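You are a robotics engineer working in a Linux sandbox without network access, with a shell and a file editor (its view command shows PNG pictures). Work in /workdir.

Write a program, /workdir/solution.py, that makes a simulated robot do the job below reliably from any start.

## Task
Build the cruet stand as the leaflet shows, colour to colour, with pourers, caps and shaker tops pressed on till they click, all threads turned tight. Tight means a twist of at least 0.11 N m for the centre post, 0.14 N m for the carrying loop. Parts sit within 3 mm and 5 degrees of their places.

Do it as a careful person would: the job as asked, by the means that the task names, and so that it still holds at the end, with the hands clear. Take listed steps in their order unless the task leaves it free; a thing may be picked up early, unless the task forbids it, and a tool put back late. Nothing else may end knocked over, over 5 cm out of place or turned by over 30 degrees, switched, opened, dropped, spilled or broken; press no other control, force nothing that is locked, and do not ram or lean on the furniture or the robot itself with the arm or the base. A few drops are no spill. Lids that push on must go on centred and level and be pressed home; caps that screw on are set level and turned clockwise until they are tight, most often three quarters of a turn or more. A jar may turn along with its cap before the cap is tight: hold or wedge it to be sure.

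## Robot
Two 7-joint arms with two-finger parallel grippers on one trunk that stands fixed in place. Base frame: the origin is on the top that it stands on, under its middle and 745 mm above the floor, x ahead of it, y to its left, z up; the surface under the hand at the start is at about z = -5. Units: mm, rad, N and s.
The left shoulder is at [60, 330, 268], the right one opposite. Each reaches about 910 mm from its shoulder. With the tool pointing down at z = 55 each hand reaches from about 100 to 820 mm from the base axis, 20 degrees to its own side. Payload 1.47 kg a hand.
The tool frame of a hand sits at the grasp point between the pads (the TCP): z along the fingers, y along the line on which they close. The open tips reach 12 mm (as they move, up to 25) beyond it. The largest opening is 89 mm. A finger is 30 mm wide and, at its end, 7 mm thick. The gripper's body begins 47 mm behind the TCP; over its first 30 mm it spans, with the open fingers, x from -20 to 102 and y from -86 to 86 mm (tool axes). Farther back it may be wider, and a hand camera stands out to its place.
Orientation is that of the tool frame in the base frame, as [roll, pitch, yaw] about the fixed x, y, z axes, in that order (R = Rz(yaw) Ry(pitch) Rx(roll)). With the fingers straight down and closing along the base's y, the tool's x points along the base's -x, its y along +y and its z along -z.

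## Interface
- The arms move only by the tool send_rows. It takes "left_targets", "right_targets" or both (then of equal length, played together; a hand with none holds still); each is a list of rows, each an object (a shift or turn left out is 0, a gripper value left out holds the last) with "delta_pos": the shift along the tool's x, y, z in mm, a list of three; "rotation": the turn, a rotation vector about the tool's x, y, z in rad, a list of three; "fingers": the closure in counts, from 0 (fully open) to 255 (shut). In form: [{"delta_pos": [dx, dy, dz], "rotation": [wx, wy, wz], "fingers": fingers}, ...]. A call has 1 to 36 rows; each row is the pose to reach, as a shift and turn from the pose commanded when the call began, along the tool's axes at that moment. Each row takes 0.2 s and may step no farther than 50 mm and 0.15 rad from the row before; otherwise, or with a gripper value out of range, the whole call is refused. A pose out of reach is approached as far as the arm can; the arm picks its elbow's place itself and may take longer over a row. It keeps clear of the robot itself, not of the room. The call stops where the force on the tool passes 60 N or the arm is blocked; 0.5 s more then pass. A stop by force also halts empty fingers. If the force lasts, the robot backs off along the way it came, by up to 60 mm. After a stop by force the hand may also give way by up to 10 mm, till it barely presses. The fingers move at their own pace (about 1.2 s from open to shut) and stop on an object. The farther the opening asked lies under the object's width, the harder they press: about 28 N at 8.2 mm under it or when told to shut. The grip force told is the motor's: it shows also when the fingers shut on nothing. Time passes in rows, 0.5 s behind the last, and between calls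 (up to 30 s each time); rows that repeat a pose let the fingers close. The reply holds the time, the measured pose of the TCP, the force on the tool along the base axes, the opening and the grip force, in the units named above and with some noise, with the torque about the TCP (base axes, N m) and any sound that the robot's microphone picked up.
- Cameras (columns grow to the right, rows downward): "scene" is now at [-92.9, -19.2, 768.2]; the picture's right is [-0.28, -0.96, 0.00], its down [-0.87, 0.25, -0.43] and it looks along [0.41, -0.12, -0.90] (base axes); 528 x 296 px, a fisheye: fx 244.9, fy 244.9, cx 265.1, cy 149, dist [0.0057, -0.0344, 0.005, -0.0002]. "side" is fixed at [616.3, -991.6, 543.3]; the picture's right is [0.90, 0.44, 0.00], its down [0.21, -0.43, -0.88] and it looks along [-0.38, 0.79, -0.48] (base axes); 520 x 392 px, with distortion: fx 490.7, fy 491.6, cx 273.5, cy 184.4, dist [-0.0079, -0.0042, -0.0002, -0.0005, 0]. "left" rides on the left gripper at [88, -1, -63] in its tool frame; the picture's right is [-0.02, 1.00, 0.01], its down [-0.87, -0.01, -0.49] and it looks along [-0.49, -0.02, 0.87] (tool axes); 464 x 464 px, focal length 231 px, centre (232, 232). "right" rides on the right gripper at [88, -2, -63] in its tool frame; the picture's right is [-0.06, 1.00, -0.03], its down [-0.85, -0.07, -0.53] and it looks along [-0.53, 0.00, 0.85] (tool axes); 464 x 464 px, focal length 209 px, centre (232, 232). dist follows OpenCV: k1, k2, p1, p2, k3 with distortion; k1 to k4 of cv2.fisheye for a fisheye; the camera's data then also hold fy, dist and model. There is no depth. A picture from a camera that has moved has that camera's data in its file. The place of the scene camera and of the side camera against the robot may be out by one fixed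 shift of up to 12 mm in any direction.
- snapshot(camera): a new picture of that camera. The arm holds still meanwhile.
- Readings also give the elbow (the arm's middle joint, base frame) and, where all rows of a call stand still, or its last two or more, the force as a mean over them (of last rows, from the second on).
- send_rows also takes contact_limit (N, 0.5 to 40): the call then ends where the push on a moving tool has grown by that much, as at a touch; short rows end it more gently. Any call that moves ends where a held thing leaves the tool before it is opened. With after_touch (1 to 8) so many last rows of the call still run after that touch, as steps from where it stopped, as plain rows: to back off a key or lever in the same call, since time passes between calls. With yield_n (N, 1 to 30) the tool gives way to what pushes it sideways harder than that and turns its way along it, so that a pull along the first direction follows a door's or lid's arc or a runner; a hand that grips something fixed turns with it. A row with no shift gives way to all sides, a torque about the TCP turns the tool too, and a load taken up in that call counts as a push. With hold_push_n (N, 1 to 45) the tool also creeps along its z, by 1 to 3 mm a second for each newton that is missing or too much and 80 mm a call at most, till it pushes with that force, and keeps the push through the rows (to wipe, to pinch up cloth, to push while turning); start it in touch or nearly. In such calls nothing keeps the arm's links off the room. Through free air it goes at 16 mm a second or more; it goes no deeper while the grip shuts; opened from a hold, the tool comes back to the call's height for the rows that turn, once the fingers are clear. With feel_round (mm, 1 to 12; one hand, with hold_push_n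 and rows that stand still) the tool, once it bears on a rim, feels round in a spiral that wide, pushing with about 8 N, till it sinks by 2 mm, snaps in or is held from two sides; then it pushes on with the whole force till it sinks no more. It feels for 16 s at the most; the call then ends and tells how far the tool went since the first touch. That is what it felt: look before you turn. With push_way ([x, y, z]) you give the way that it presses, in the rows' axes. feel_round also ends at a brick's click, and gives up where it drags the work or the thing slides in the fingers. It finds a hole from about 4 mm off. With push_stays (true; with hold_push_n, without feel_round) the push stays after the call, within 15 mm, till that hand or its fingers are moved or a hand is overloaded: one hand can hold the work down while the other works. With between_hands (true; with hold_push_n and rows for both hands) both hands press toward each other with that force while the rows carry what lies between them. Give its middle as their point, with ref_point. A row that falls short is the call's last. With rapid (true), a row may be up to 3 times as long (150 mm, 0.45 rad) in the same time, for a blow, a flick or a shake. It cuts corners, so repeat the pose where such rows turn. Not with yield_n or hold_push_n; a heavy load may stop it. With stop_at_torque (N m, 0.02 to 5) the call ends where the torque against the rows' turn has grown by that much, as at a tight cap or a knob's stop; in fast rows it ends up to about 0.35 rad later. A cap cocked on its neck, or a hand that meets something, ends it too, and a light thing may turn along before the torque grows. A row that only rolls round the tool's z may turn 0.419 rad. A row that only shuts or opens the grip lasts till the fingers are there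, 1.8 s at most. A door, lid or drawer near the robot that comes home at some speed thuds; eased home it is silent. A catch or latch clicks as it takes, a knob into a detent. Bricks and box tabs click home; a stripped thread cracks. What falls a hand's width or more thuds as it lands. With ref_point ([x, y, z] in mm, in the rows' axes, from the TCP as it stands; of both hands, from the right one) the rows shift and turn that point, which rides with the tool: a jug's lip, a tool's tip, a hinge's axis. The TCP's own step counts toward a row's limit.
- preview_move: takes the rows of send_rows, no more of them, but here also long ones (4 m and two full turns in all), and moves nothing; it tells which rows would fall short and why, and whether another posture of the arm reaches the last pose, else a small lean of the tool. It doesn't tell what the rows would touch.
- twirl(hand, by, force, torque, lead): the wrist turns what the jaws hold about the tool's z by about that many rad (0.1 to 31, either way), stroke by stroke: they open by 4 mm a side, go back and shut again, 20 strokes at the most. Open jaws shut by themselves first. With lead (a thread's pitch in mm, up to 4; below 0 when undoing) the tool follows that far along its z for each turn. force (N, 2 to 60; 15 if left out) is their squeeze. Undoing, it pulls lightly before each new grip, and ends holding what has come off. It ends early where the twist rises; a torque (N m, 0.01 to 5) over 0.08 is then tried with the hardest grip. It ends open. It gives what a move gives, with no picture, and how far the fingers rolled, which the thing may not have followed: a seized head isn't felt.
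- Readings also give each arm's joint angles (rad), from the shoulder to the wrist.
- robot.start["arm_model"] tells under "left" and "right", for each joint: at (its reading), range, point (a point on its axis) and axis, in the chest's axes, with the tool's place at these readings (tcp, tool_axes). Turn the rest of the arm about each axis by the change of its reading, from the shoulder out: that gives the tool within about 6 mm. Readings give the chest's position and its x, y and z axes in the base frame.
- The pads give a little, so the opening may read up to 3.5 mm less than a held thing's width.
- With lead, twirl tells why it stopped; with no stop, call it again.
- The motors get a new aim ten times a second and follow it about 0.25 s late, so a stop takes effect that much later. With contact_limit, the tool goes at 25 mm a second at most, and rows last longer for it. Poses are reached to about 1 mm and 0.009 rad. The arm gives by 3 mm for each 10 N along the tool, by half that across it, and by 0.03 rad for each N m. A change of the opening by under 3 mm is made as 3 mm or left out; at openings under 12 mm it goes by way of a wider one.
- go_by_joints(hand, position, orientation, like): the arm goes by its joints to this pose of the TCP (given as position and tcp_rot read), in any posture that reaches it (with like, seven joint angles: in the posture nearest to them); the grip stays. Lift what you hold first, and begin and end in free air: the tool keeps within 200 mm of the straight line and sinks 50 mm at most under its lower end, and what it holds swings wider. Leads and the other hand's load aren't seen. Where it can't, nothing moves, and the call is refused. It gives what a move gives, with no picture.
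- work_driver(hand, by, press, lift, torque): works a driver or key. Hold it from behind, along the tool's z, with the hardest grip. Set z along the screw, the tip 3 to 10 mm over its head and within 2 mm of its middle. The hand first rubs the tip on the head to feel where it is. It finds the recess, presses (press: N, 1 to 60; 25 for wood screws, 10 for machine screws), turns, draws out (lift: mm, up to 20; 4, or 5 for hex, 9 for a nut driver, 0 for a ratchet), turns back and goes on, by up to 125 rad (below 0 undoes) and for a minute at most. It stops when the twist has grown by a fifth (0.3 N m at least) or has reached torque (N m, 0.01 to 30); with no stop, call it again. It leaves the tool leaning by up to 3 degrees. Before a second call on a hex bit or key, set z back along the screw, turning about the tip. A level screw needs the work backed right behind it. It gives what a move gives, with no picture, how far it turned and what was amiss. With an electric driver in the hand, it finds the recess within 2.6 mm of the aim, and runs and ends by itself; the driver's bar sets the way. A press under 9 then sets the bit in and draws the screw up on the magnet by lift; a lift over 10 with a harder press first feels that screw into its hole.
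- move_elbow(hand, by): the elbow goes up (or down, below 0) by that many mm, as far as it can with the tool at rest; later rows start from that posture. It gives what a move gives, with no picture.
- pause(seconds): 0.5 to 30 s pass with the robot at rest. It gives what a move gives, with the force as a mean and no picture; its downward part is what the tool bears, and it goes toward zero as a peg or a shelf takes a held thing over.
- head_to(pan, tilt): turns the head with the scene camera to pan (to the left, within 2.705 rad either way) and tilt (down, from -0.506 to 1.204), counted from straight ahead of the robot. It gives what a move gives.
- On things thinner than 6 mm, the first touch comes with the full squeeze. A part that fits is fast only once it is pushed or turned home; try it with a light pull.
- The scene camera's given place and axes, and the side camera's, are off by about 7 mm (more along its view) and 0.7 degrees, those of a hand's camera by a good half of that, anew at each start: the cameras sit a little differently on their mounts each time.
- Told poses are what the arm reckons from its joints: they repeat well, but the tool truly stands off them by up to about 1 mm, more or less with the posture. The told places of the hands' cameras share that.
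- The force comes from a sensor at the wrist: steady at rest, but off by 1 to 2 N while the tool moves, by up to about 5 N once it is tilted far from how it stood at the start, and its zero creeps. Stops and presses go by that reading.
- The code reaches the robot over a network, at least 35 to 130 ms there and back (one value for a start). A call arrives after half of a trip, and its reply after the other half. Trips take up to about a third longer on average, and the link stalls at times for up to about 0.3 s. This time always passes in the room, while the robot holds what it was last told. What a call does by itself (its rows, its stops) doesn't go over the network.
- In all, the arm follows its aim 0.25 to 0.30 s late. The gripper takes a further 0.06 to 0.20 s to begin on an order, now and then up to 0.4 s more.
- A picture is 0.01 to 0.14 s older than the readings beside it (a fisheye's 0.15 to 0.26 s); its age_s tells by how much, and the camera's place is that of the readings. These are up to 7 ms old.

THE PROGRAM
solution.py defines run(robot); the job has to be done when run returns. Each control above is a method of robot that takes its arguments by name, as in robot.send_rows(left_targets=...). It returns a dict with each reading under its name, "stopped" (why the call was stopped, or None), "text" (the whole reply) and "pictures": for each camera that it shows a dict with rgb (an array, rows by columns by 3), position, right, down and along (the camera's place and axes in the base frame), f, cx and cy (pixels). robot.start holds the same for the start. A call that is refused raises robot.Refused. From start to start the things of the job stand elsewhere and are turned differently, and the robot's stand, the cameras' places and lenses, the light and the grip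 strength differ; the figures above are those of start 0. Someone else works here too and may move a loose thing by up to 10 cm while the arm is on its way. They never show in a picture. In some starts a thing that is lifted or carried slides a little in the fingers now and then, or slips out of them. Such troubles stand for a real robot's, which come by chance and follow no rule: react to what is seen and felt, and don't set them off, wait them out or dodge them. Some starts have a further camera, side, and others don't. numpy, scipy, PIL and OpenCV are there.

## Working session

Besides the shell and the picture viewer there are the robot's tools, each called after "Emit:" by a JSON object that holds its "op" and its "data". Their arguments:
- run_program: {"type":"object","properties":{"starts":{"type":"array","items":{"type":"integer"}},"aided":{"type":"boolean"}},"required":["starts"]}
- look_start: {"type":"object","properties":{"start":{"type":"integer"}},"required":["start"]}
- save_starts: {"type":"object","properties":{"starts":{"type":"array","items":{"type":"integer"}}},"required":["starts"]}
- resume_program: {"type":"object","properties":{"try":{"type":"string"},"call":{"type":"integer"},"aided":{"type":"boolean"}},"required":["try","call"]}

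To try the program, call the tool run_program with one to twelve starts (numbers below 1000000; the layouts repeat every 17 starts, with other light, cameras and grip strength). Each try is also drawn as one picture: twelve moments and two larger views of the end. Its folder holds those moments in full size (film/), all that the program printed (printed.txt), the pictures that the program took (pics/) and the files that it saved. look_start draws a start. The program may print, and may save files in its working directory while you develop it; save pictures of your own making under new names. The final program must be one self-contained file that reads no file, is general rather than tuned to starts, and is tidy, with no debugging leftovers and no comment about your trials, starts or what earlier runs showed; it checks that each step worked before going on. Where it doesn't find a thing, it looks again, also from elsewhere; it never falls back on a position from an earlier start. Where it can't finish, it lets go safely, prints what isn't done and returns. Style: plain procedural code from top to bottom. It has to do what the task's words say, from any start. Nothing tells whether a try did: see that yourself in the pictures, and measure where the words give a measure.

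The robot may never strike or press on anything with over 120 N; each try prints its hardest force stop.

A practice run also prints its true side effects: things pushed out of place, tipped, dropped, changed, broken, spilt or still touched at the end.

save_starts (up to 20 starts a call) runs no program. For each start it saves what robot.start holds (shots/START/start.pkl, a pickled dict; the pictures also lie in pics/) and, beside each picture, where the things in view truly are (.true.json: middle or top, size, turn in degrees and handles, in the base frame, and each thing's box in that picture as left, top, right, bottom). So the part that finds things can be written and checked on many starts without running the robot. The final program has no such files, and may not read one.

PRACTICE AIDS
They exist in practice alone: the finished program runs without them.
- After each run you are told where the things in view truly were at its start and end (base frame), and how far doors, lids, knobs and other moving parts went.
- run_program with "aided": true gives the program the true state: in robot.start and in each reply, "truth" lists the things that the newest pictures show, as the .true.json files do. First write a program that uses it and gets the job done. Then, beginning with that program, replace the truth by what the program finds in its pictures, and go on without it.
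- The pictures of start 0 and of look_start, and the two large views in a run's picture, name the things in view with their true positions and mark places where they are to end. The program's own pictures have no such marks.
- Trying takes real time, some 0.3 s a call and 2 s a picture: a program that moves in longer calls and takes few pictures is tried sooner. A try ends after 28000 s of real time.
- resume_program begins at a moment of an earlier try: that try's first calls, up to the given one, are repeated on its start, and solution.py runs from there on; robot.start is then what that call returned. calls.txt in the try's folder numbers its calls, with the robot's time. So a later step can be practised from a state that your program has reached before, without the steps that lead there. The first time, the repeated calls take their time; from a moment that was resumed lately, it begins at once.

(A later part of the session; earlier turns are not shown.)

```bash
cd /workdir; md5sum solution.py /tmp/solution_065.py; ls dev; head -c 5000 runs/073_start506/printed.txt
```

```text
37194b23e25ab7500ee3e9497f5bf99c  solution.py
cfc29fe97004315906e2370dfc1a66de  /tmp/solution_065.py
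bases.pkl
build.sh
c1.py
c2.py
c3.py
c4.py
c5.py
c6.py
c7.py
c8.py
c9.py
cr.py
d1.py
d10.py
d11.py
d12.py
d13.py
d14.py
d15.py
d16.py
d17.py
d18.py
d19.py
d2.py
d20.py
d21.py
d3.py
d30.py
d31.py
d32.py
d4.py
d5.py
d6.py
d7.py
d8.py
d9.py
devlog.py
devres.py
ds.py
e1.py
e10.py
e11.py
e12.py
e13.py
e14.py
e15.py
e16.py
e17.py
e18.py
e2.py
e3.py
e4.py
e5.py
e6.py
e7.py
e8.py
e9.py
ed.py
explib.py
fin.py
final.sh
g1.py
g2.py
g3.py
g4.py
g5.py
h1.py
h10.py
h2.py
h3.py
h4.py
h5.py
h6.py
h7.py
h8.py
h9.py
k1.py
k10.py
k2.py
k3.py
k4.py
k5.py
k6.py
k7.py
k8.py
k9.py
kin.py
l1.py
lg
lq
ls1
ls2
mont.py
names.py
ob.py
off.py
ov.py
p1_head.py
p2_arm.py
p3_eye.py
p4_shape.py
p5_parts.py
p6_survey.py
p7_grip.py
p8_job.py
p9_run.py
pc.py
r1.py
r2.py
res.sh
s1.py
s2.py
s3.py
s4.py
s5.py
sv.py
t1.py
t2.py
t3.py
t4.py
t5.py
t6.py
t7.py
t8.py
truth.py
u1.py
u2.py
u3.py
u4.py
v1.py
vis.py
w1.py
w2.py
w3.py
x.py
[310.2 276.3 200.2] 5 w 52.4 F [0.6 0.5 0.1] T [-0.07, 0.06, 0.02] 155.0 30.0 13.0 -13.0
[310.  276.5 199.9] 5 w 7.2 F [0. 2. 0.] T [-0.05, 0.08, 0.03] 179.0 54.0 30.0 5.0
[309.5 276.2 199.4] -149 w 6.8 F [-4.   2.   6.3] T [-0.06, 0.1, 0.03] 179.0 54.0 30.0 -149.0
[309.5 276.1 199.6] -149 w 53.2 F [ 0.5  0.8 -0.1] T [-0.11, 0.05, 0.01] 179.0 54.0 30.0 -149.0
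[309.6 275.9 200. ] 31 w 53.2 F [0.6 0.5 0. ] T [-0.07, 0.07, 0.01] 179.0 54.0 30.0 -149.0
[309.5 276.1 199.9] 31 w 6.8 F [-0.1  1.5  0. ] T [-0.06, 0.04, 0.01] 179.0 54.0 30.0 -149.0
[310.  276.4 199.3] -149 w 6.8 F [-1.4  3.   5.9] T [-0.01, 0.11, 0.02] 179.0 54.0 30.0 31.0
[310.1 276.5 199.3] -149 w 52.8 F [ 0.2  0.7 -0.3] T [-0.1, 0.02, 0.0] 179.0 54.0 30.0 31.0
[309.5 275.8 199.7] 31 w 52.8 F [ 0.3  0.6 -0.3] T [-0.08, 0.03, 0.01] 179.0 54.0 30.0 31.0
[309.5 276.1 199.8] 31 w 6.8 F [-0.1  2.1 -0.3] T [-0.06, 0.07, 0.0] 179.0 54.0 30.0 31.0
[310.4 276.3 199.1] -149 w 6.8 F [-4.1  1.6  6.7] T [-0.06, 0.1, 0.02] 179.0 54.0 30.0 -149.0
[310.4 276.3 199.1] -149 w 53.2 F [ 0.3  0.6 -0.4] T [-0.09, 0.02, 0.0] 179.0 54.0 30.0 -149.0
[310.4 276.5 199.4] 31 w 53.2 F [ 0.2  0.6 -0.3] T [-0.09, 0.01, 0.01] 179.0 54.0 30.0 -149.0
[310.3 276.5 199.3] 31 w 6.8 F [ 0.2  0.5 -0.3] T [-0.08, -0.01, -0.01] 179.0 54.0 30.0 -149.0
[310.1 276.  198.7] -149 w 6.8 F [-5.2  0.9  5.7] T [-0.11, 0.17, 0.02] 179.0 54.0 30.0 31.0
[310.1 275.9 198.8] -149 w 53.2 F [0.2 0.9 0.1] T [-0.14, 0.01, 0.01] 179.0 54.0 30.0 31.0
[309.9 276.2 199.3] 31 w 53.6 F [ 0.2  0.6 -0.1] T [-0.08, 0.0, 0.01] 179.0 54.0 30.0 31.0
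[309.9 276.2 199.3] 31 w 6.8 F [ 0.5  0.4 -0.1] T [-0.09, 0.02, 0.02] 179.0 54.0 30.0 31.0
[310.8 276.3 198.7] -149 w 6.8 F [-3.5  1.3  6.7] T [-0.11, 0.19, 0.02] 179.0 54.0 30.0 -149.0
[310.7 276.4 198.7] -149 w 53.2 F [ 0.5  0.5 -0.3] T [-0.06, 0.04, 0.01] 179.0 54.0 30.0 -149.0
[310.6 276.2 199.3] 32 w 53.2 F [ 0.2  0.5 -0.1] T [-0.06, 0.0, 0.0] 179.0 54.0 30.0 -149.0
[310.6 276.3 199.5] 31 w 6.8 F [-0.1  1.1 -0.1] T [-0.03, 0.01, 0.0] 179.0 54.0 30.0 -149.0
[310.5 275.9 198.9] -149 w 6.8 F [-4.1  1.6  6.8] T [-0.09, 0.11, 0.02] 179.0 54.0 30.0 31.0
[310.5 276.  199. ] -149 w 53.2 F [0.4 0.7 0.1] T [-0.09, 0.01, 0.01] 179.0 54.0 30.0 31.0
[310.4 276.1 200.3] 32 w 53.2 F [ 0.   0.7 -0.5] T [-0.11, -0.03, 0.01] 179.0 54.0 30.0 31.0
[310.4 276.2 200.2] 32 w 6.8 F [ 0.1  0.8 -0.4] T [-0.11, -0.01, 0.0] 179.0 54.0 30.0 31.0
[311.2 276.1 199.6] -149 w 6.8 F [-3.8  1.8  6.3] T [-0.08, 0.14, 0.02] 179.0 54.0 30.0 -149.0
[311.2 276.1 199.6] -149 w 53.2 F [ 0.4  0.6 -0.3] T [-0.07, 0.03, 0.01] 179.0 54.0 30.0 -149.0
[311.1 275.9 200. ] 31 w 53.2 F [ 0.5  1.  -0.4] T [-0.12, 0.04, 0.0] 179.0 54.0 30.0 -149.0
[311.  276.  199.6] 31 w 6.8 F [ 0.3  0.8 -0.4] T [-0.11, -0.02, 0.02] 179.0 54.0 30.0 -149.0
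[310.9 275.9 199. ] -149 w 6.8 F [-4.1  1.2  6.6] T [-0.06, 0.07, 0.03] 179.0 54.0 30.0 31.0
[310.9 276.  199. ] -149 w 52.4 F [ 0.5  0.8 -0.5] T [-0.11, 0.03, 0.01] 179.0 54.0 30.0 31.0
[311.4 276.1 200.1] 31 w 52.4 F [ 0.4  0.7 -0.4] T [-0.09, 0.02, 0.01] 179.0 54.0 30.0 31.0
[311.2 276.3 199.8] 31 w 6.8 F [-0.2  1.9 -0.4] T [-0.07, 0.03, 0.0] 179.0 54.0 30.0 31.0
[311.  275.6 199.1] -149 w 6.8 F [-4.1  2.1  6. ] T [-0.05, 0.11, 0.02] 179.0 54.0 30.0 -148.0
[311.  275.6 199.1] -149 w 53.2 F [ 0.3  0.6 -0.7] T [-0.08, 0.0, 0.01] 179.0 54.0 30.0 -148.0
[310.7 275.4 199.7] 32 w 53.2 F [ 0.3  0.6 -0.6] T [-0.08, 0.01, 0.01] 179.0 54.0 30.0 -148.0
[310.6 275.6 199.5] 32 w 6.8 F [-0.2  1.3 -0.6] T [-0.09, 0.0, 0.02] 179.0 54.0 30.0 -148.0
[311.5 275.9 198.9] -149 w 6.8 F [-0.9  2.6  5.5] T [-0.1, 0.1, 0.02] 179.0 54.0 30.0 31.0
[311.5 276.1 198.9] -149 w 52.8 F [ 0.1  0.8 -0.6] T [-0.11, -0.03, 0.01] 179.0 54.0 30.0 31.0
[311.1 275.6 200.3] 32 w 52.8 F [ 0.3  0.8 -0.3] T [-0.12, 0.0, 0.01] 179.0 54.0 30.0 31.0
[310.9 275.7 199.9] 32 w 6.8 F [-0.1  1.3 -0.4] T [-0.11, 0.0, 0.03] 179.0 54.0 30.0 32.0
[311.6 276.1 199.2] -149 w 6.8 F [-3.   1.1  4.2] T [-0.1, 0.07, 0.02] 179.0 54.0 30.0 -149.0
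[311.6 276.1 199.2] -149 w 53.6 F [ 0.2  0.9 -0.6] T [-0.12, -0.02, 0.0] 179.0 54.0 30.0 -149.0
[311.6 276.1 198.9] 31 w 53.6 F [ 0.   0.9 -0.4] T [-0.13, -0.05, 0.01] 179.0 54.0 30.0 -149.0
[311.6 276.2 198.7] 31 w 6.8 F [ 0.1  1.1 -0.5] T [-0.13, -0.05, 0.0] 179.0 54.0 30.0 -149.0
[311.5 275.8 198.3] -149 w 6.8 F [-4.4  0.8  5.1] T [-0.11, 0.04, 0.02] 179.0 54.0 30.0 32.0
[311.3 275.8 198.2] -149 w 52.4 F [ 0.   0.7 -0.2] T [-0.1, -0.05, 0.01] 179.0 54.0 30.0 32.0
[311.  275.8 199.5] 32 w 52.4 F [ 0.3  0.8 -0.5] T [-0.12, 0.01, 0.01] 179.0 54.0 30.0 32.0
[311.1 275.8 199.6] 32 w 6.8 F [ 0.5  0.4 -0.6] T [-0.13, -0.01, 0.0] 179.0 54.0 30.0 31.0
[311.4 275.7 199.5] 1 w 6.8 F [-0.6  1.   0.3] T [-0.13, -0.02, -0.03] 178.0 53.0 29.0 1.0
False True
```

```bash
cd /workdir; diff /tmp/dev_bak_064/p8_job.py dev/p8_job.py; diff /tmp/dev_bak_064/p9_run.py dev/p9_run.py; for f in dev/p*.py; do b=$(basename $f); [ -f /tmp/dev_bak_064/$b ] && (cmp -s $f /tmp/dev_bak_064/$b || echo differs $b); done
```

```text
226,227c226,227
<             # Under the loop the plate is stiff, and the arm gives a little.
<             feel_to(hand, at + (60 * angle + 2 * np.sign(angle) * ('loop' in W['mounted'])) * R[:, 1], R, 8, 2.0)
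---
>             # Under the tight loop the plate is stiff, and the arm gives a little.
>             feel_to(hand, at + (60 * angle + 2 * np.sign(angle) * ('loop' in W['done'])) * R[:, 1], R, 8, 2.0)
285c285,287
<     """Spins a thread down from above, with a new grip after each half turn, till it binds."""
---
>     """Spins a thread down from above, with a new grip after each half turn. True once it binds.
> 
>     The loop's six turns take a second round, so the plate is looked at and set right just before the loop clamps it."""
288c290
<     for _ in range(dict(post=11, loop=18)[name]):
---
>     for _ in range(11):
60a61,62
>     if 'plate' in W['mounted'] and W['mounted'][-1] in ('sleeve', 'loop'):
>         align_plate()
62,63d63
<         if 'plate' in W['mounted'] and W['mounted'][-1] in ('sleeve', 'loop'):
<             align_plate()
differs p8_job.py
differs p9_run.py
```

```bash
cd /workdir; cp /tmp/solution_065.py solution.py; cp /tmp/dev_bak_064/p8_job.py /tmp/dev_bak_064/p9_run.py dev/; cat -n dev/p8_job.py
```

```text
     1	
     2	
     3	# ---------------------------------------------------------------- the stand
     4	
     5	# For each kind: the height of its seat over the wells' rims; and, over that seat, the height to which it is
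     6	# carried, the one at which it meets a rim if it is off centre, and the most at which it rests once it is in.
     7	SEATS = dict(post=(-4.6, 30, 12, 8), plate=(30.2, 124, 108, 9), sleeve=(41.2, 114, 97, 9), loop=(130.3, 26, 8.5, 7.5),
     8	             cruet=(-4.6, 115, 38, 2.5), shaker=(-4.6, 115, 38, 2.5),
     9	             pourer=(87.4, 28, 14, 7), cap=(107.4, 34, 19, 14), top=(66.5, 45, 7, 5.5))
    10	
    11	
    12	def carrier_of(name):
    13	    """The bottle on which a small part belongs."""
    14	    return colour_of(name) + (' shaker' if kind_of(name) == 'top' else ' cruet')
    15	
    16	
    17	def seat_of(name):
    18	    kind, (p, R) = kind_of(name), W['base']
    19	    height = p[2] + SEATS[kind][0]
    20	    if kind in SMALL and carrier_of(name) in W['mounted']:
    21	        bottle = W['parts'][carrier_of(name)]
    22	        p = bottle['p'] + KINDS[kind_of(carrier_of(name))]['height'] * bottle['R'][:, 2]
    23	    elif kind in BOTTLES + SMALL:
    24	        p = p + R @ WELLS[colour_of(name)]
    25	    return np.r_[p[:2], height]
    26	
    27	
    28	def refit(name, p, R, views, reach, twist=0.0):
    29	    """Finds an upright thing again near a pose, at the same height: (merit, p, R)."""
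    30	    kind = kind_of(name)
    31	    axes = [turn(UP, yaw) @ R for yaw in np.arange(-twist, twist + 0.01, 0.04)]
    32	    _, p, R = best_poses(name, grid(p + KINDS[kind]['middle'] * R[:, 2], reach, reach, 1.5).reshape(-1, 3), axes, views, 1)[0]
    33	    p, R, _ = fit(KINDS[kind]['shape'], p, R, views, [3, 3, 0.3, 1e-4, 1e-4, 0.1], 0.1 if name == 'base' else 1.0)
    34	    return merit(name, p, R, views), p, R
    35	
    36	
    37	def move_stand(before, after):
    38	    """Lets the base and all that it bears follow one of its parts from one pose to another."""
    39	    R = after[1] @ before[1].T
    40	    shift = after[0] - R @ before[0]
    41	    W['base'] = (R @ W['base'][0] + shift, R @ W['base'][1])
    42	    for name in W['mounted']:
    43	        W['parts'][name] = dict(p=R @ W['parts'][name]['p'] + shift, R=R @ W['parts'][name]['R'])
    44	
    45	
    46	def plate_turn(R):
    47	    """By how much the rings of a plate with these axes are turned off the wells."""
    48	    return wrap(6 * (bearing(R[:, 0]) - bearing(W['base'][1][:, 0]))) / 6
    49	
    50	
    51	def find_stand(views):
    52	    """Corrects the stand's pose, and the plate's turn on it."""
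    53	    views = without(views, [b for name in W['mounted'] if name != 'plate' for b in part_blocks(name)])
    54	    laden = any(kind_of(name) in BOTTLES for name in W['mounted'])
    55	    if views and not laden:
    56	        score, p, R = refit('base', *W['base'], views, 9, 0.4)
    57	        if score < 0.4:
    58	            _, rough_p, rough_R = find_base(views)
    59	            score, p, R = max((score, p, R), refit('base', np.r_[rough_p[:2], p[2]], rough_R, views, 9, 0.2), key=lambda f: f[0])
    60	        log('base', score, p - W['base'][0], np.degrees(bearing(R[:, 0])))  # DEV
    61	        if score > 0.25:
    62	            move_stand(W['base'], (np.r_[p[:2], W['base'][0][2]], R))
    63	    if 'plate' in W['mounted']:
    64	        plate = W['parts']['plate']
    65	        score, p, R = refit('plate', plate['p'], plate['R'], views, 6, 0.12 if laden else 0.52)
    66	        if score < 0.3:
    67	            score, p, R = max((score, p, R), refit('plate', plate['p'], plate['R'], views, 24, 0.4), key=lambda f: f[0])
    68	        log('plate', score, p - W['base'][0], np.degrees(bearing(R[:, 0])))  # DEV
    69	        if score > 0.25 and not laden:
    70	            W['parts']['plate'] = dict(p=p, R=R)
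    71	        elif score > 0.25:
    72	            # Bottles turn the plate toward the wells. Little of it shows between them, so beyond that only a plain shift counts.
    73	            before = plate_turn(plate['R'])
    74	            plate['R'] = turn(UP, np.clip(plate_turn(R), *sorted((0, before))) - before) @ plate['R']
    75	            if max(np.hypot(*(p - plate['p'] + (R - plate['R']) @ at)[:2]) for at in WELLS.values()) > 2.5:
    76	                move_stand((plate['p'], plate['R']), (np.r_[p[:2], plate['p'][2]], R))
    77	
    78	
    79	def stack_of(name):
    80	    """The mounted parts of a part's colour, from the bottle up."""
    81	    return [other for other in W['mounted'] if colour_of(other) == colour_of(name) and kind_of(other) in BOTTLES + SMALL]
    82	
    83	
    84	def leaning(bottle, height, lean):
    85	    """The point at a height over the wells' rims on the axis of a bottle that leans in its ring."""
    86	    pivot = np.r_[seat_of(bottle)[:2], W['base'][0][2] + 22]
    87	    return pivot + (height - 22) * lean[:, 2] + 14 * np.hypot(*lean[:2, 2]) * UP
    88	
    89	
    90	def lean_of(bottle, views):
    91	    """The turn by which a bottle, with what it bears, leans in its ring; None unless the views plainly show one."""
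    92	    names = stack_of(bottle)
    93	    leans = [np.eye(3)] + [turn(heading(way), tilt) for tilt in (0.12, 0.18, 0.24, 0.3, 0.36) for way in np.arange(0, 6.28, 0.065 / tilt)]
    94	    shifts, scores = grid([0, 0, 0], 3, 3, 1.5).reshape(-1, 3), []
    95	    for lean in leans:
    96	        middles = [leaning(bottle, SEATS[kind_of(name)][0] + KINDS[kind_of(name)]['middle'], lean) for name in names]
    97	        scores.append(np.mean([match(kind_of(name), middle + shifts, lean, views) for name, middle in zip(names, middles)], 0).max())
    98	    log('lean', bottle, scores[0], max(scores[1:]), leans[1 + np.argmax(scores[1:])][:, 2])  # DEV
    99	    return leans[np.argmax(scores)] if max(scores) > max(scores[0] + 0.05, 0.24) else None
   100	
   101	
   102	def set_upright(hand, bottle, lean):
   103	    """Takes a leaning bottle by its topmost part and turns it back."""
   104	    upright = {name: W['parts'][name] for name in stack_of(bottle)}
   105	    W['parts'].update({name: dict(p=leaning(bottle, SEATS[kind_of(name)][0], lean), R=lean) for name in upright})
   106	    head = stack_of(bottle)[-1]
   107	    goal = leaning(bottle, SEATS[kind_of(head)][0] + 1.5, np.eye(3))
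   108	    plan = plan_grip(head, hand, upright_goals(goal), 10)
   109	    if np.isfinite(plan['cost']) and grasp(head, plan):
   110	        hand = plan['hand']
   111	        feel_to(hand, *tool_for(hand, goal, lean.T @ held_pose(hand)[1]), 6, 3.0)
   112	        let_go(hand)
   113	    W['parts'].update(upright)
   114	
   115	
   116	def look_at_stand(hand, name):
   117	    """Two views of a part's seat. They correct the stand's pose, and a bottle that leans there is set upright."""
   118	    kind, stack = kind_of(name), stack_of(name)
   119	    for tries_left in (2, 1, 0):
   120	        target = np.r_[seat_of(name)[:2], W['base'][0][2] + min(SEATS[kind][0] + KINDS[kind]['middle'], 90)]
   121	        in_line = [other for other in W['mounted'] if np.linalg.norm((seat_of(other) - target)[:2]) < 10]
   122	        views = look_round(hand, target, 170 if kind in SMALL else 200, 2, in_line)
   123	        find_stand(views)
   124	        lean = lean_of(stack[0], views) if stack and tries_left else None
   125	        if lean is None:
   126	            return views
   127	        set_upright(hand, stack[0], lean)
   128	
   129	
   130	def inspect(hand, name, least=0.25):
   131	    """Tells whether a mounted part sits in its place. One that doesn't, at a second look either, no longer counts as mounted."""
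   132	    kind = kind_of(name)
   133	    for eye in (hand, other_hand(hand)):
   134	        views = look_at_stand(eye, name)
   135	        _, p, R = refit(name, seat_of(name), turn(UP, bearing(W['parts'][name]['R'][:, 0])), views, 4.5, 1.6 * (name == 'loop'))
   136	        p, R, _ = fit(KINDS[kind]['shape'], p, R, views, [3, 3, 3, 0.004, 0.004, 0.2])
   137	        score, off = outline_merit(kind, p, R, views), p - seat_of(name)
   138	        log('INSPECT', name, score, off, np.degrees(np.arccos(R[2, 2])), [v['n'] for v in views])  # DEV
   139	        if score > least and np.hypot(*off[:2]) < 6.5 and abs(off[2]) < (7 if name in TWISTS else 3.6):
   140	            W['parts'].update({other: dict(p=np.r_[p[:2], W['parts'][other]['p'][2]], R=np.eye(3)) for other in stack_of(name)})
   141	            W['parts'][name] = dict(p=p, R=R)
   142	            return True
   143	    W['mounted'].remove(name)
   144	    W['done'] = [other for other in W['done'] if other != name]
   145	    return False
   146	
   147	
   148	# ---------------------------------------------------------------- setting, pressing and turning
   149	
   150	# Where a part is tried in turn, in steps from its seat along the pads and across them.
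   151	POKES = [(0, 0), (-1, 0), (1, 0), (0, 1), (0, -1), (-2, 0), (2, 0), (-1, -1), (1, 1), (-1, 1), (1, -1),
   152	         (0, 2), (0, -2), (-3, 0), (3, 0)]
   153	
   154	
   155	def ring_offset(name):
   156	    """How far the plate's ring stands off the well of a bottle."""
   157	    plate, seat = W['parts']['plate'], seat_of(name)
   158	    return min(((plate['p'] + plate['R'] @ at - seat) * [1, 1, 0] for at in WELLS.values()), key=np.linalg.norm)
   159	
   160	
   161	def set_in(hand, p, R):
   162	    """Lowers the held part onto its seat; where it meets a rim, it tries again a little to the side."""
   163	    name = W['held'][hand]['name']
   164	    _, rise, entry, rest = SEATS[kind_of(name)]
   165	    at, axes = tool_for(hand, p, R)
   166	    across = unit(axes[:, 1] * [1, 1, 0])
   167	    lead_in, pokes = (ring_offset(name), POKES[:5] + POKES[:1]) if kind_of(name) in BOTTLES else (np.zeros(3), POKES)
   168	    if name == 'loop':
   169	        # It sinks onto its stud by so little that the stud's top is felt first, beside the hole.
   170	        beside = at - 7 * unit(axes[:, 2] * [1, 1, 0] + 0.01 * np.cross(across, UP))
   171	        slide(hand, beside + (entry + 8) * UP, axes, step=12)
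   172	        rest, pokes = min(feel_to(hand, beside - 6 * UP, axes, 4, 3.0) - 6.55, entry + 5), POKES[:5] + POKES
   173	        log('NOTE stud', round(rest + 0.55, 1))  # DEV
   174	        slide(hand, beside + (max(rest, entry) + 6) * UP, axes, step=12)
   175	    heights = []
   176	    for x, y in pokes:
   177	        aim = at + 2.2 * (x * np.cross(across, UP) + y * across)
   178	        slide(hand, np.r_[(aim + lead_in)[:2], W['aim'][hand][0][2]], axes)
   179	        if np.linalg.norm(lead_in) > 1 and feel_to(hand, aim + lead_in + 22 * UP, axes, 4, 4.0) < 2:
   180	            feel_to(hand, aim + 12 * UP, axes, 4, 3.0)
   181	        height = feel_to(hand, aim - 6 * UP, axes, 4, 3.0) - 6
   182	        log('poke', x, y, height, lead_in)  # DEV
   183	        if not holds(hand) or -5 < height < rest:
   184	            return holds(hand)
   185	        if not -5 < height < entry + 10:
   186	            break
   187	        heights.append(height)
   188	        if len(heights) == 5 and name == 'loop':
   189	            rest = max(rest, np.median(heights) - 1.2)
   190	        # A bottle that rests equally high wherever it is tried has slid in the fingers.
   191	        if len(heights) == 5 and kind_of(name) in BOTTLES and np.median(heights) - min(heights) < 0.8:
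   192	            rest = 9
   193	        slide(hand, np.r_[W['aim'][hand][0][:2], at[2] + max(height, entry) + 5], axes, step=12)
   194	    slide(hand, np.r_[W['aim'][hand][0][:2], at[2] + max(height + 5, rise)], axes, step=12)
   195	    return False
   196	
   197	
   198	def reach_for(hands, name, at, R, cost, width):
   199	    """Brings an empty hand to 35 mm before the best of some tool poses at a part. Gives the hand and that pose."""
   200	    p = np.stack([at - 35 * R[:, :, 2], at], 1)
   201	    cost = cost + gap_cost(*path_gaps(p, R, width, obstacles([name])))
   202	    cost[path_gaps(p, R, width, part_blocks(name))[1] < 3] = np.inf
   203	    for hand in hands:
   204	        q, total = reach_cost(hand, p, R, cost, 48, joints(hand))
   205	        for k in np.argsort(total)[:min(3, np.isfinite(total).sum())]:
   206	            set_opening(hand, width)
   207	            if park(other_hand(hand)) and travel(hand, q[k]):
   208	                return hand, at[k], R[k]
   209	    return None, None, None
   210	
   211	
   212	def align_plate():
   213	    """While the plate's rings stand off the wells, the finger tips go into a ring, over to its well, and spread there."""
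   214	    hand = nearer_hand(W['base'][0])
   215	    for _ in range(3):
   216	        plate = W['parts']['plate']
   217	        angle, rings = plate_turn(plate['R']), np.array([plate['R'] @ at for at in WELLS.values()] * 2)
   218	        if abs(angle) < 0.035:
   219	            return
   220	        R = np.array([tool_axes(bearing(ring), tilt) for ring, tilt in zip(rings, np.repeat([-0.25, -0.4], 6))])
   221	        tips = np.r_[plate['p'][:2], seat_of('plate')[2] - 5] + rings
   222	        hand, at, R = reach_for((hand, other_hand(hand)), 'plate', tips - tip_reach(0) * R[:, :, 2], R, np.repeat([0, 2], 6), 0)
   223	        if not hand:
   224	            return
   225	        if feel_to(hand, at, R, 4) < 2:
   226	            # Under the loop the plate is stiff, and the arm gives a little.
   227	            feel_to(hand, at + (60 * angle + 2 * np.sign(angle) * ('loop' in W['mounted'])) * R[:, 1], R, 8, 2.0)
   228	            set_opening(hand, 24)
   229	        draw_off(hand, 0, 35)
   230	        look_at_stand(hand, 'plate')
   231	
   232	
   233	# For each small part: the height at which the finger tips press it, and their opening as they come down.
   234	PRESSES = dict(pourer=(20, 13), cap=(23, 0), top=(13, 0))
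   235	
   236	
   237	def push_home(hand, most, lowest):
   238	    """Pushes down, harder and harder and giving way to the side, till a click is heard or the tool gets too low; then eases off."""
   239	    idle = force(hand)
   240	    for _ in range(24):
   241	        push = force(hand) - idle
   242	        if W['clicked'] or push[2] > most or tool_pose(hand)[0][2] < lowest:
   243	            break
   244	        if slide(hand, W['aim'][hand][0] + np.clip(0.25 * push, -1.5, 1.5) * [1, 1, 0] - 2 * UP, step=4)['stopped']:
   245	            break
   246	    slide(hand, tool_pose(hand)[0], step=6)
   247	
   248	
   249	def press_on(hand, name):
   250	    """Presses a part home. Where the grip can't give enough force, the finger tips press on its middle."""
   251	    if hand in W['held']:
   252	        push_home(hand, 46, (tool_pose(hand)[0] + seat_of(name) - held_pose(hand)[0])[2] - 2.5)
   253	        let_go(hand)
   254	    if W['clicked']:
   255	        return True
   256	    height, width = PRESSES[kind_of(name)]
   257	    tilts = np.repeat([0, -0.12, -0.25], 24)
   258	    R = np.array([tool_axes(k * np.pi / 12, tilt) for k, tilt in enumerate(tilts)])
   259	    at = seat_of(name) + height * UP - tip_reach(width) * R[:, :, 2] - 10 * (tilts < 0)[:, None] * R[:, :, 0]
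   260	    hand, at, R = reach_for((hand, other_hand(hand)), name, at, R, -12 * tilts, width)
   261	    if not hand:
   262	        return False
   263	    if 0.5 < feel_to(hand, at - 5 * UP, R, 4, 3.0) < 20:
   264	        log('press touch', tool_pose(hand)[0] - at)  # DEV
   265	        set_opening(hand, 0)
   266	        push_home(hand, 50, at[2] - 5)
   267	    set_opening(hand, 1.7 * width)
   268	    slide(hand, W['aim'][hand][0] + 55 * UP, R, step=15)
   269	    return W['clicked']
   270	
   271	
   272	# For each thread: the twist that counts as tight (N m).
   273	TWISTS = dict(post=0.11, loop=0.14)
   274	
   275	
   276	def twist(hand, angle, step, push, **options):
   277	    """Turns the tool clockwise about the upright, pushing down so that the base doesn't turn along. True if the torque stopped it."""
   278	    down, count = -W['aim'][hand][1][2], max(int(np.ceil(angle / step)), 1)
   279	    rows = [dict(rotation=(down * angle * (k + 1) / count).tolist()) for k in range(count)]
   280	    reply = W['robot'].send_rows(**{hand + '_targets': rows}, hold_push_n=push, push_way=down.tolist(), **options)
   281	    return 'torque' in (take_reply(hand, reply, None)['stopped'] or '')
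   282	
   283	
   284	def run_down(hand, name, width):
   285	    """Spins a thread down from above, with a new grip after each half turn, till it binds."""
   286	    q, (p, R) = joints(hand), tool_pose(hand)
   287	    clockwise = np.sign(forward(hand, q)[3][0, 6] @ -UP)
   288	    for _ in range(dict(post=11, loop=18)[name]):
   289	        set_opening(hand, width)
   290	        roll = (clockwise * q[6] + bearing(R[:, 0]) - bearing(tool_pose(hand)[1][:, 0]) + 2.8) % np.pi - 2.8
   291	        axes = tool_axes(bearing(R[:, 0]) + clockwise * q[6] - roll)
   292	        if not swing_to(hand, inverse(hand, p, axes, np.r_[q[:6], clockwise * roll], 5)[0][0]):
   293	            break
   294	        set_opening(hand, 0)
   295	        if opening(hand) < 2:
   296	            break
   297	        gripped_at = tool_pose(hand)[0]
   298	        if twist(hand, min(2.6 - roll, np.pi), 0.16, 6, stop_at_torque=0.06):
   299	            return True
   300	        # A hand that is off the thread's axis is drawn toward that axis as it turns.
   301	        p = p + np.clip((tool_pose(hand)[0] - gripped_at) / 2, -1.5, 1.5) * [1, 1, 0]
   302	    return False
   303	
   304	
   305	def tighten(hand, name, ahead):
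   306	    """Grips a part whose axis lies ahead of the TCP, and turns it on in small steps till it is well tight or the pads slip."""
   307	    def felt():
   308	        return W['reply'][hand + '_wrist_torque'][2] - ahead / 1000 * np.cross(tool_pose(hand)[1][:, 2], force(hand))[2]
   309	
   310	    twists = [felt()]
   311	    set_opening(hand, 0)
   312	    for k in range(14 if opening(hand) > 2 else 0):
   313	        twist(hand, 0.05, 0.025, 12 + k, ref_point=[0, 0, ahead])
   314	        twists.append(felt())
   315	        log('twist', twists[-1] - twists[0])  # DEV
   316	        if np.mean(twists[-2:]) - twists[0] > TWISTS[name] + 0.08:
   317	            return True
   318	    return sum(felt_twist - twists[0] > TWISTS[name] + 0.04 for felt_twist in twists) > 3
   319	
   320	
   321	def screw_on(hand, name):
   322	    """Screws the post or the loop down and tight. The post is too thin above to take the last twist, so that is given low down."""
   323	    width, height = dict(post=(30, 108), loop=(53, 47))[name]
   324	    part = W['parts'][name]
   325	    if name == 'post' and hand in W['held'] and tool_pose(hand)[1][2, 2] < -0.999:
   326	        del W['held'][hand]
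   327	    else:
   328	        if hand in W['held']:
   329	            let_go(hand)
   330	            W['parts'][name] = part
   331	        yaws = bearing(part['R'][:, 1]) + np.arange(0, 6.28, KINDS[name].get('period', np.pi / 4))
   332	        R = np.array([tool_axes(yaw) for yaw in yaws])
   333	        hand, at, R = reach_for((hand, other_hand(hand)), name, np.tile(part['p'] + height * UP, (len(R), 1)), R, 0 * yaws, width)
   334	        if not hand:
   335	            return False
   336	        if feel_to(hand, at, R, 5) > 4:
   337	            draw_off(hand, width, 70)
   338	            return False
   339	    tight = run_down(hand, name, width)
   340	    set_opening(hand, width)
   341	    tight = tight and (name == 'post' or tighten(hand, name, 0))
   342	    draw_off(hand, width, 70)
   343	    if tight and name == 'post':
   344	        R = np.array([tool_axes(k * np.pi / 12, tilt) for tilt in (-0.62, -0.7) for k in range(24)])
   345	        hand, at, R = reach_for((hand, other_hand(hand)), name, seat_of(name) + 22 * UP - 16 * R[:, :, 2], R, np.zeros(48), 32)
   346	        if not hand:
   347	            return False
   348	        tight = feel_to(hand, at, R, 5) < 4 and tighten(hand, name, 16)
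   349	        draw_off(hand, 32, 40)
   350	    return tight
```

```bash
cd /workdir; cat -n dev/p9_run.py; cat dev/res.sh; cat dev/final.sh; cat dev/build.sh
```

```text
     1	# ---------------------------------------------------------------- the job
     2	
     3	def move_aside(hand, name, most):
     4	    """Moves a part to a free spot. False if there is no grip for that which costs less than most."""
     5	    for rest, count in ((0, 1), (1, 1), (0, 8), (1, 8))[:2 if np.isfinite(most) else 4]:
     6	        for spare in spare_goals(name, rest, count, most):
     7	            plan = plan_grip(name, hand, spare, 30, True)
     8	            if plan['cost'] < most:
     9	                if take(name, plan):
    10	                    put_down(plan['hand'], spare)
    11	                return True
    12	    return False
    13	
    14	
    15	def pick(name):
    16	    """Measures a part and takes it; gives the hand. If it lies awkwardly, it is only moved, or else a part that hems it in."""
    17	    known = name in W['parts'] and 'lost' not in W['parts'][name]
    18	    hand = known and plan_to_seat(name, nearer_hand(middle_of(name)))['hand']
    19	    if not (hand and measure(hand, name)):
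    20	        if not find_again(name):
    21	            return None
    22	        hand = nearer_hand(middle_of(name))
    23	    plan = plan_to_seat(name, hand)
    24	    if plan['cost'] > 10 + min(len(W['tried']), 4) and move_aside(hand, name, plan['cost'] - 4):
    25	        return None
    26	    if np.isfinite(plan['cost']):
    27	        return plan['hand'] if take(name, plan) else None
    28	    loose = sorted((np.linalg.norm(middle_of(other) - middle_of(name)), other) for other in W['parts'] if other not in W['mounted'])
    29	    for distance, other in loose[1:4]:
    30	        if distance < 160 and measure(hand, other) and move_aside(hand, other, np.inf):
    31	            break
    32	    return None
    33	
    34	
    35	def place(hand, name):
    36	    """Sets the held part on its seat and keeps hold of it. If it sits badly in the hand or doesn't go there, it is laid down."""
    37	    if not check_grip(hand):
    38	        put_down(hand, [])
    39	        return False
    40	    goal = bring(hand, seat_goals(name), SEATS[kind_of(name)][1])
    41	    if goal and check_grip(hand) and set_in(hand, *goal):
    42	        p, R = held_pose(hand)
    43	        W['parts'][name] = dict(p=np.r_[seat_of(name)[:2], p[2]], R=R)
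    44	        W['mounted'].append(name)
    45	        W['tried'].clear()
    46	        return True
    47	    if goal:
    48	        slide(hand, W['aim'][hand][0] + 35 * UP, step=15)
    49	    put_down(hand, sum(spare_goals(name, count=3), []) if holds(hand) else [], 60)
    50	    if goal and stack_of(name):
    51	        inspect(hand, stack_of(name)[-1])
    52	    elif goal:
    53	        look_at_stand(hand, name)
    54	    return False
    55	
    56	
    57	def mount(name):
    58	    """One try at a part: sets it in its place unless it is there, fastens it, and looks at the outcome."""
    59	    kind, hand = kind_of(name), nearer_hand(W['base'][0])
    60	    W['clicked'] = False
    61	    if name not in W['mounted']:
    62	        if 'plate' in W['mounted'] and W['mounted'][-1] in ('sleeve', 'loop'):
    63	            align_plate()
    64	        hand = pick(name)
    65	        if not (hand and place(hand, name)):
    66	            return
    67	    fast = True
    68	    if name in TWISTS:
    69	        fast = screw_on(hand, name)
    70	    elif kind in SMALL:
    71	        fast = press_on(hand, name)
    72	    elif hand in W['held']:
    73	        let_go(hand)
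    74	    # A bare neck or spout looks a little like the part that goes on it, so without a click that has to show plainly.
    75	    if inspect(hand, name, 0.37 if kind in SMALL and not fast else 0.25) and fast:
    76	        W['done'].append(name)
    77	
    78	
    79	def needed_for(name):
    80	    """The parts that have to be done before a part can go on."""
    81	    if kind_of(name) == 'cap':
    82	        return [colour_of(name) + ' pourer']
    83	    return [carrier_of(name)] if kind_of(name) in SMALL else PARTS[:min(PARTS.index(name), 4)]
    84	
    85	
    86	def build():
    87	    """Mounts all that is missing, step by step. A part that fails is tried again after the others of its step."""
    88	    for kinds in (('post',), ('plate',), ('sleeve',), ('loop',), BOTTLES, ('pourer',), ('cap',), ('top',)):
    89	        for name in 2 * [name for name in PARTS if kind_of(name) in kinds]:
    90	            for _ in range(6):
    91	                if name not in W['done'] and all(other in W['done'] for other in needed_for(name)):
    92	                    log('==', name, _)  # DEV
    93	                    mount(name)
    94	                if name not in W['parts']:
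    95	                    break
    96	
    97	
    98	def run(robot):
    99	    begin(robot)
   100	    try:
   101	        if survey():
   102	            build()
   103	            log('== review')  # DEV
   104	            for stack in (stack_of(colour) for colour in COLOURS):
   105	                if stack:
   106	                    inspect(nearer_hand(seat_of(stack[-1])), stack[-1])
   107	            build()
   108	    except robot.Refused as refusal:
   109	        print('The robot refused a move:', refusal)
   110	    for hand in list(W['held']):
   111	        put_down(hand, [])
   112	    for hand in HANDS:
   113	        park(hand)
   114	    undone = [name for name in PARTS if name not in W['done']]
   115	    print('Not done: ' + ', '.join(undone) if undone else 'The cruet stand is built.')
#!/bin/bash
# res.sh RUN SNAP 'python statements': dev build that resumes there; prints the call number
(sed '/^def run(/,$d' p9_run.py; cat devres.py; printf '\n\ndef run(robot):\n    resume(robot, "%s", %s)\n' $1 $2; echo "$3" | sed 's/^/    /') > /tmp/last.py; ./build.sh /tmp/last.py
grep snapshot ../runs/$1/calls.txt | sed -n "$2p"
#!/bin/bash
# final.sh: the program without its DEV lines -> ../solution.py
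cd /workdir/dev
(cat p1_head.py p[2-8]_*.py; printf '\n\n'; cat p9_run.py) | grep -v '# DEV$' | python -c "
import sys,re
sys.stdout.write(re.sub(r'\n{4,}','\n\n\n',sys.stdin.read()))" > ../solution.py
python names.py ../solution.py; python -m py_compile ../solution.py; wc -l ../solution.py; grep -n "log(\|DEV\|note" ../solution.py
#!/bin/bash
# build.sh [last part]: concatenates the parts into ../solution.py
cd /workdir/dev
cat p1_head.py devlog.py p[2-8]_*.py > ../solution.py
printf '\n\n' >> ../solution.py
cat ${1:-p9_run.py} >> ../solution.py
python names.py ../solution.py
```

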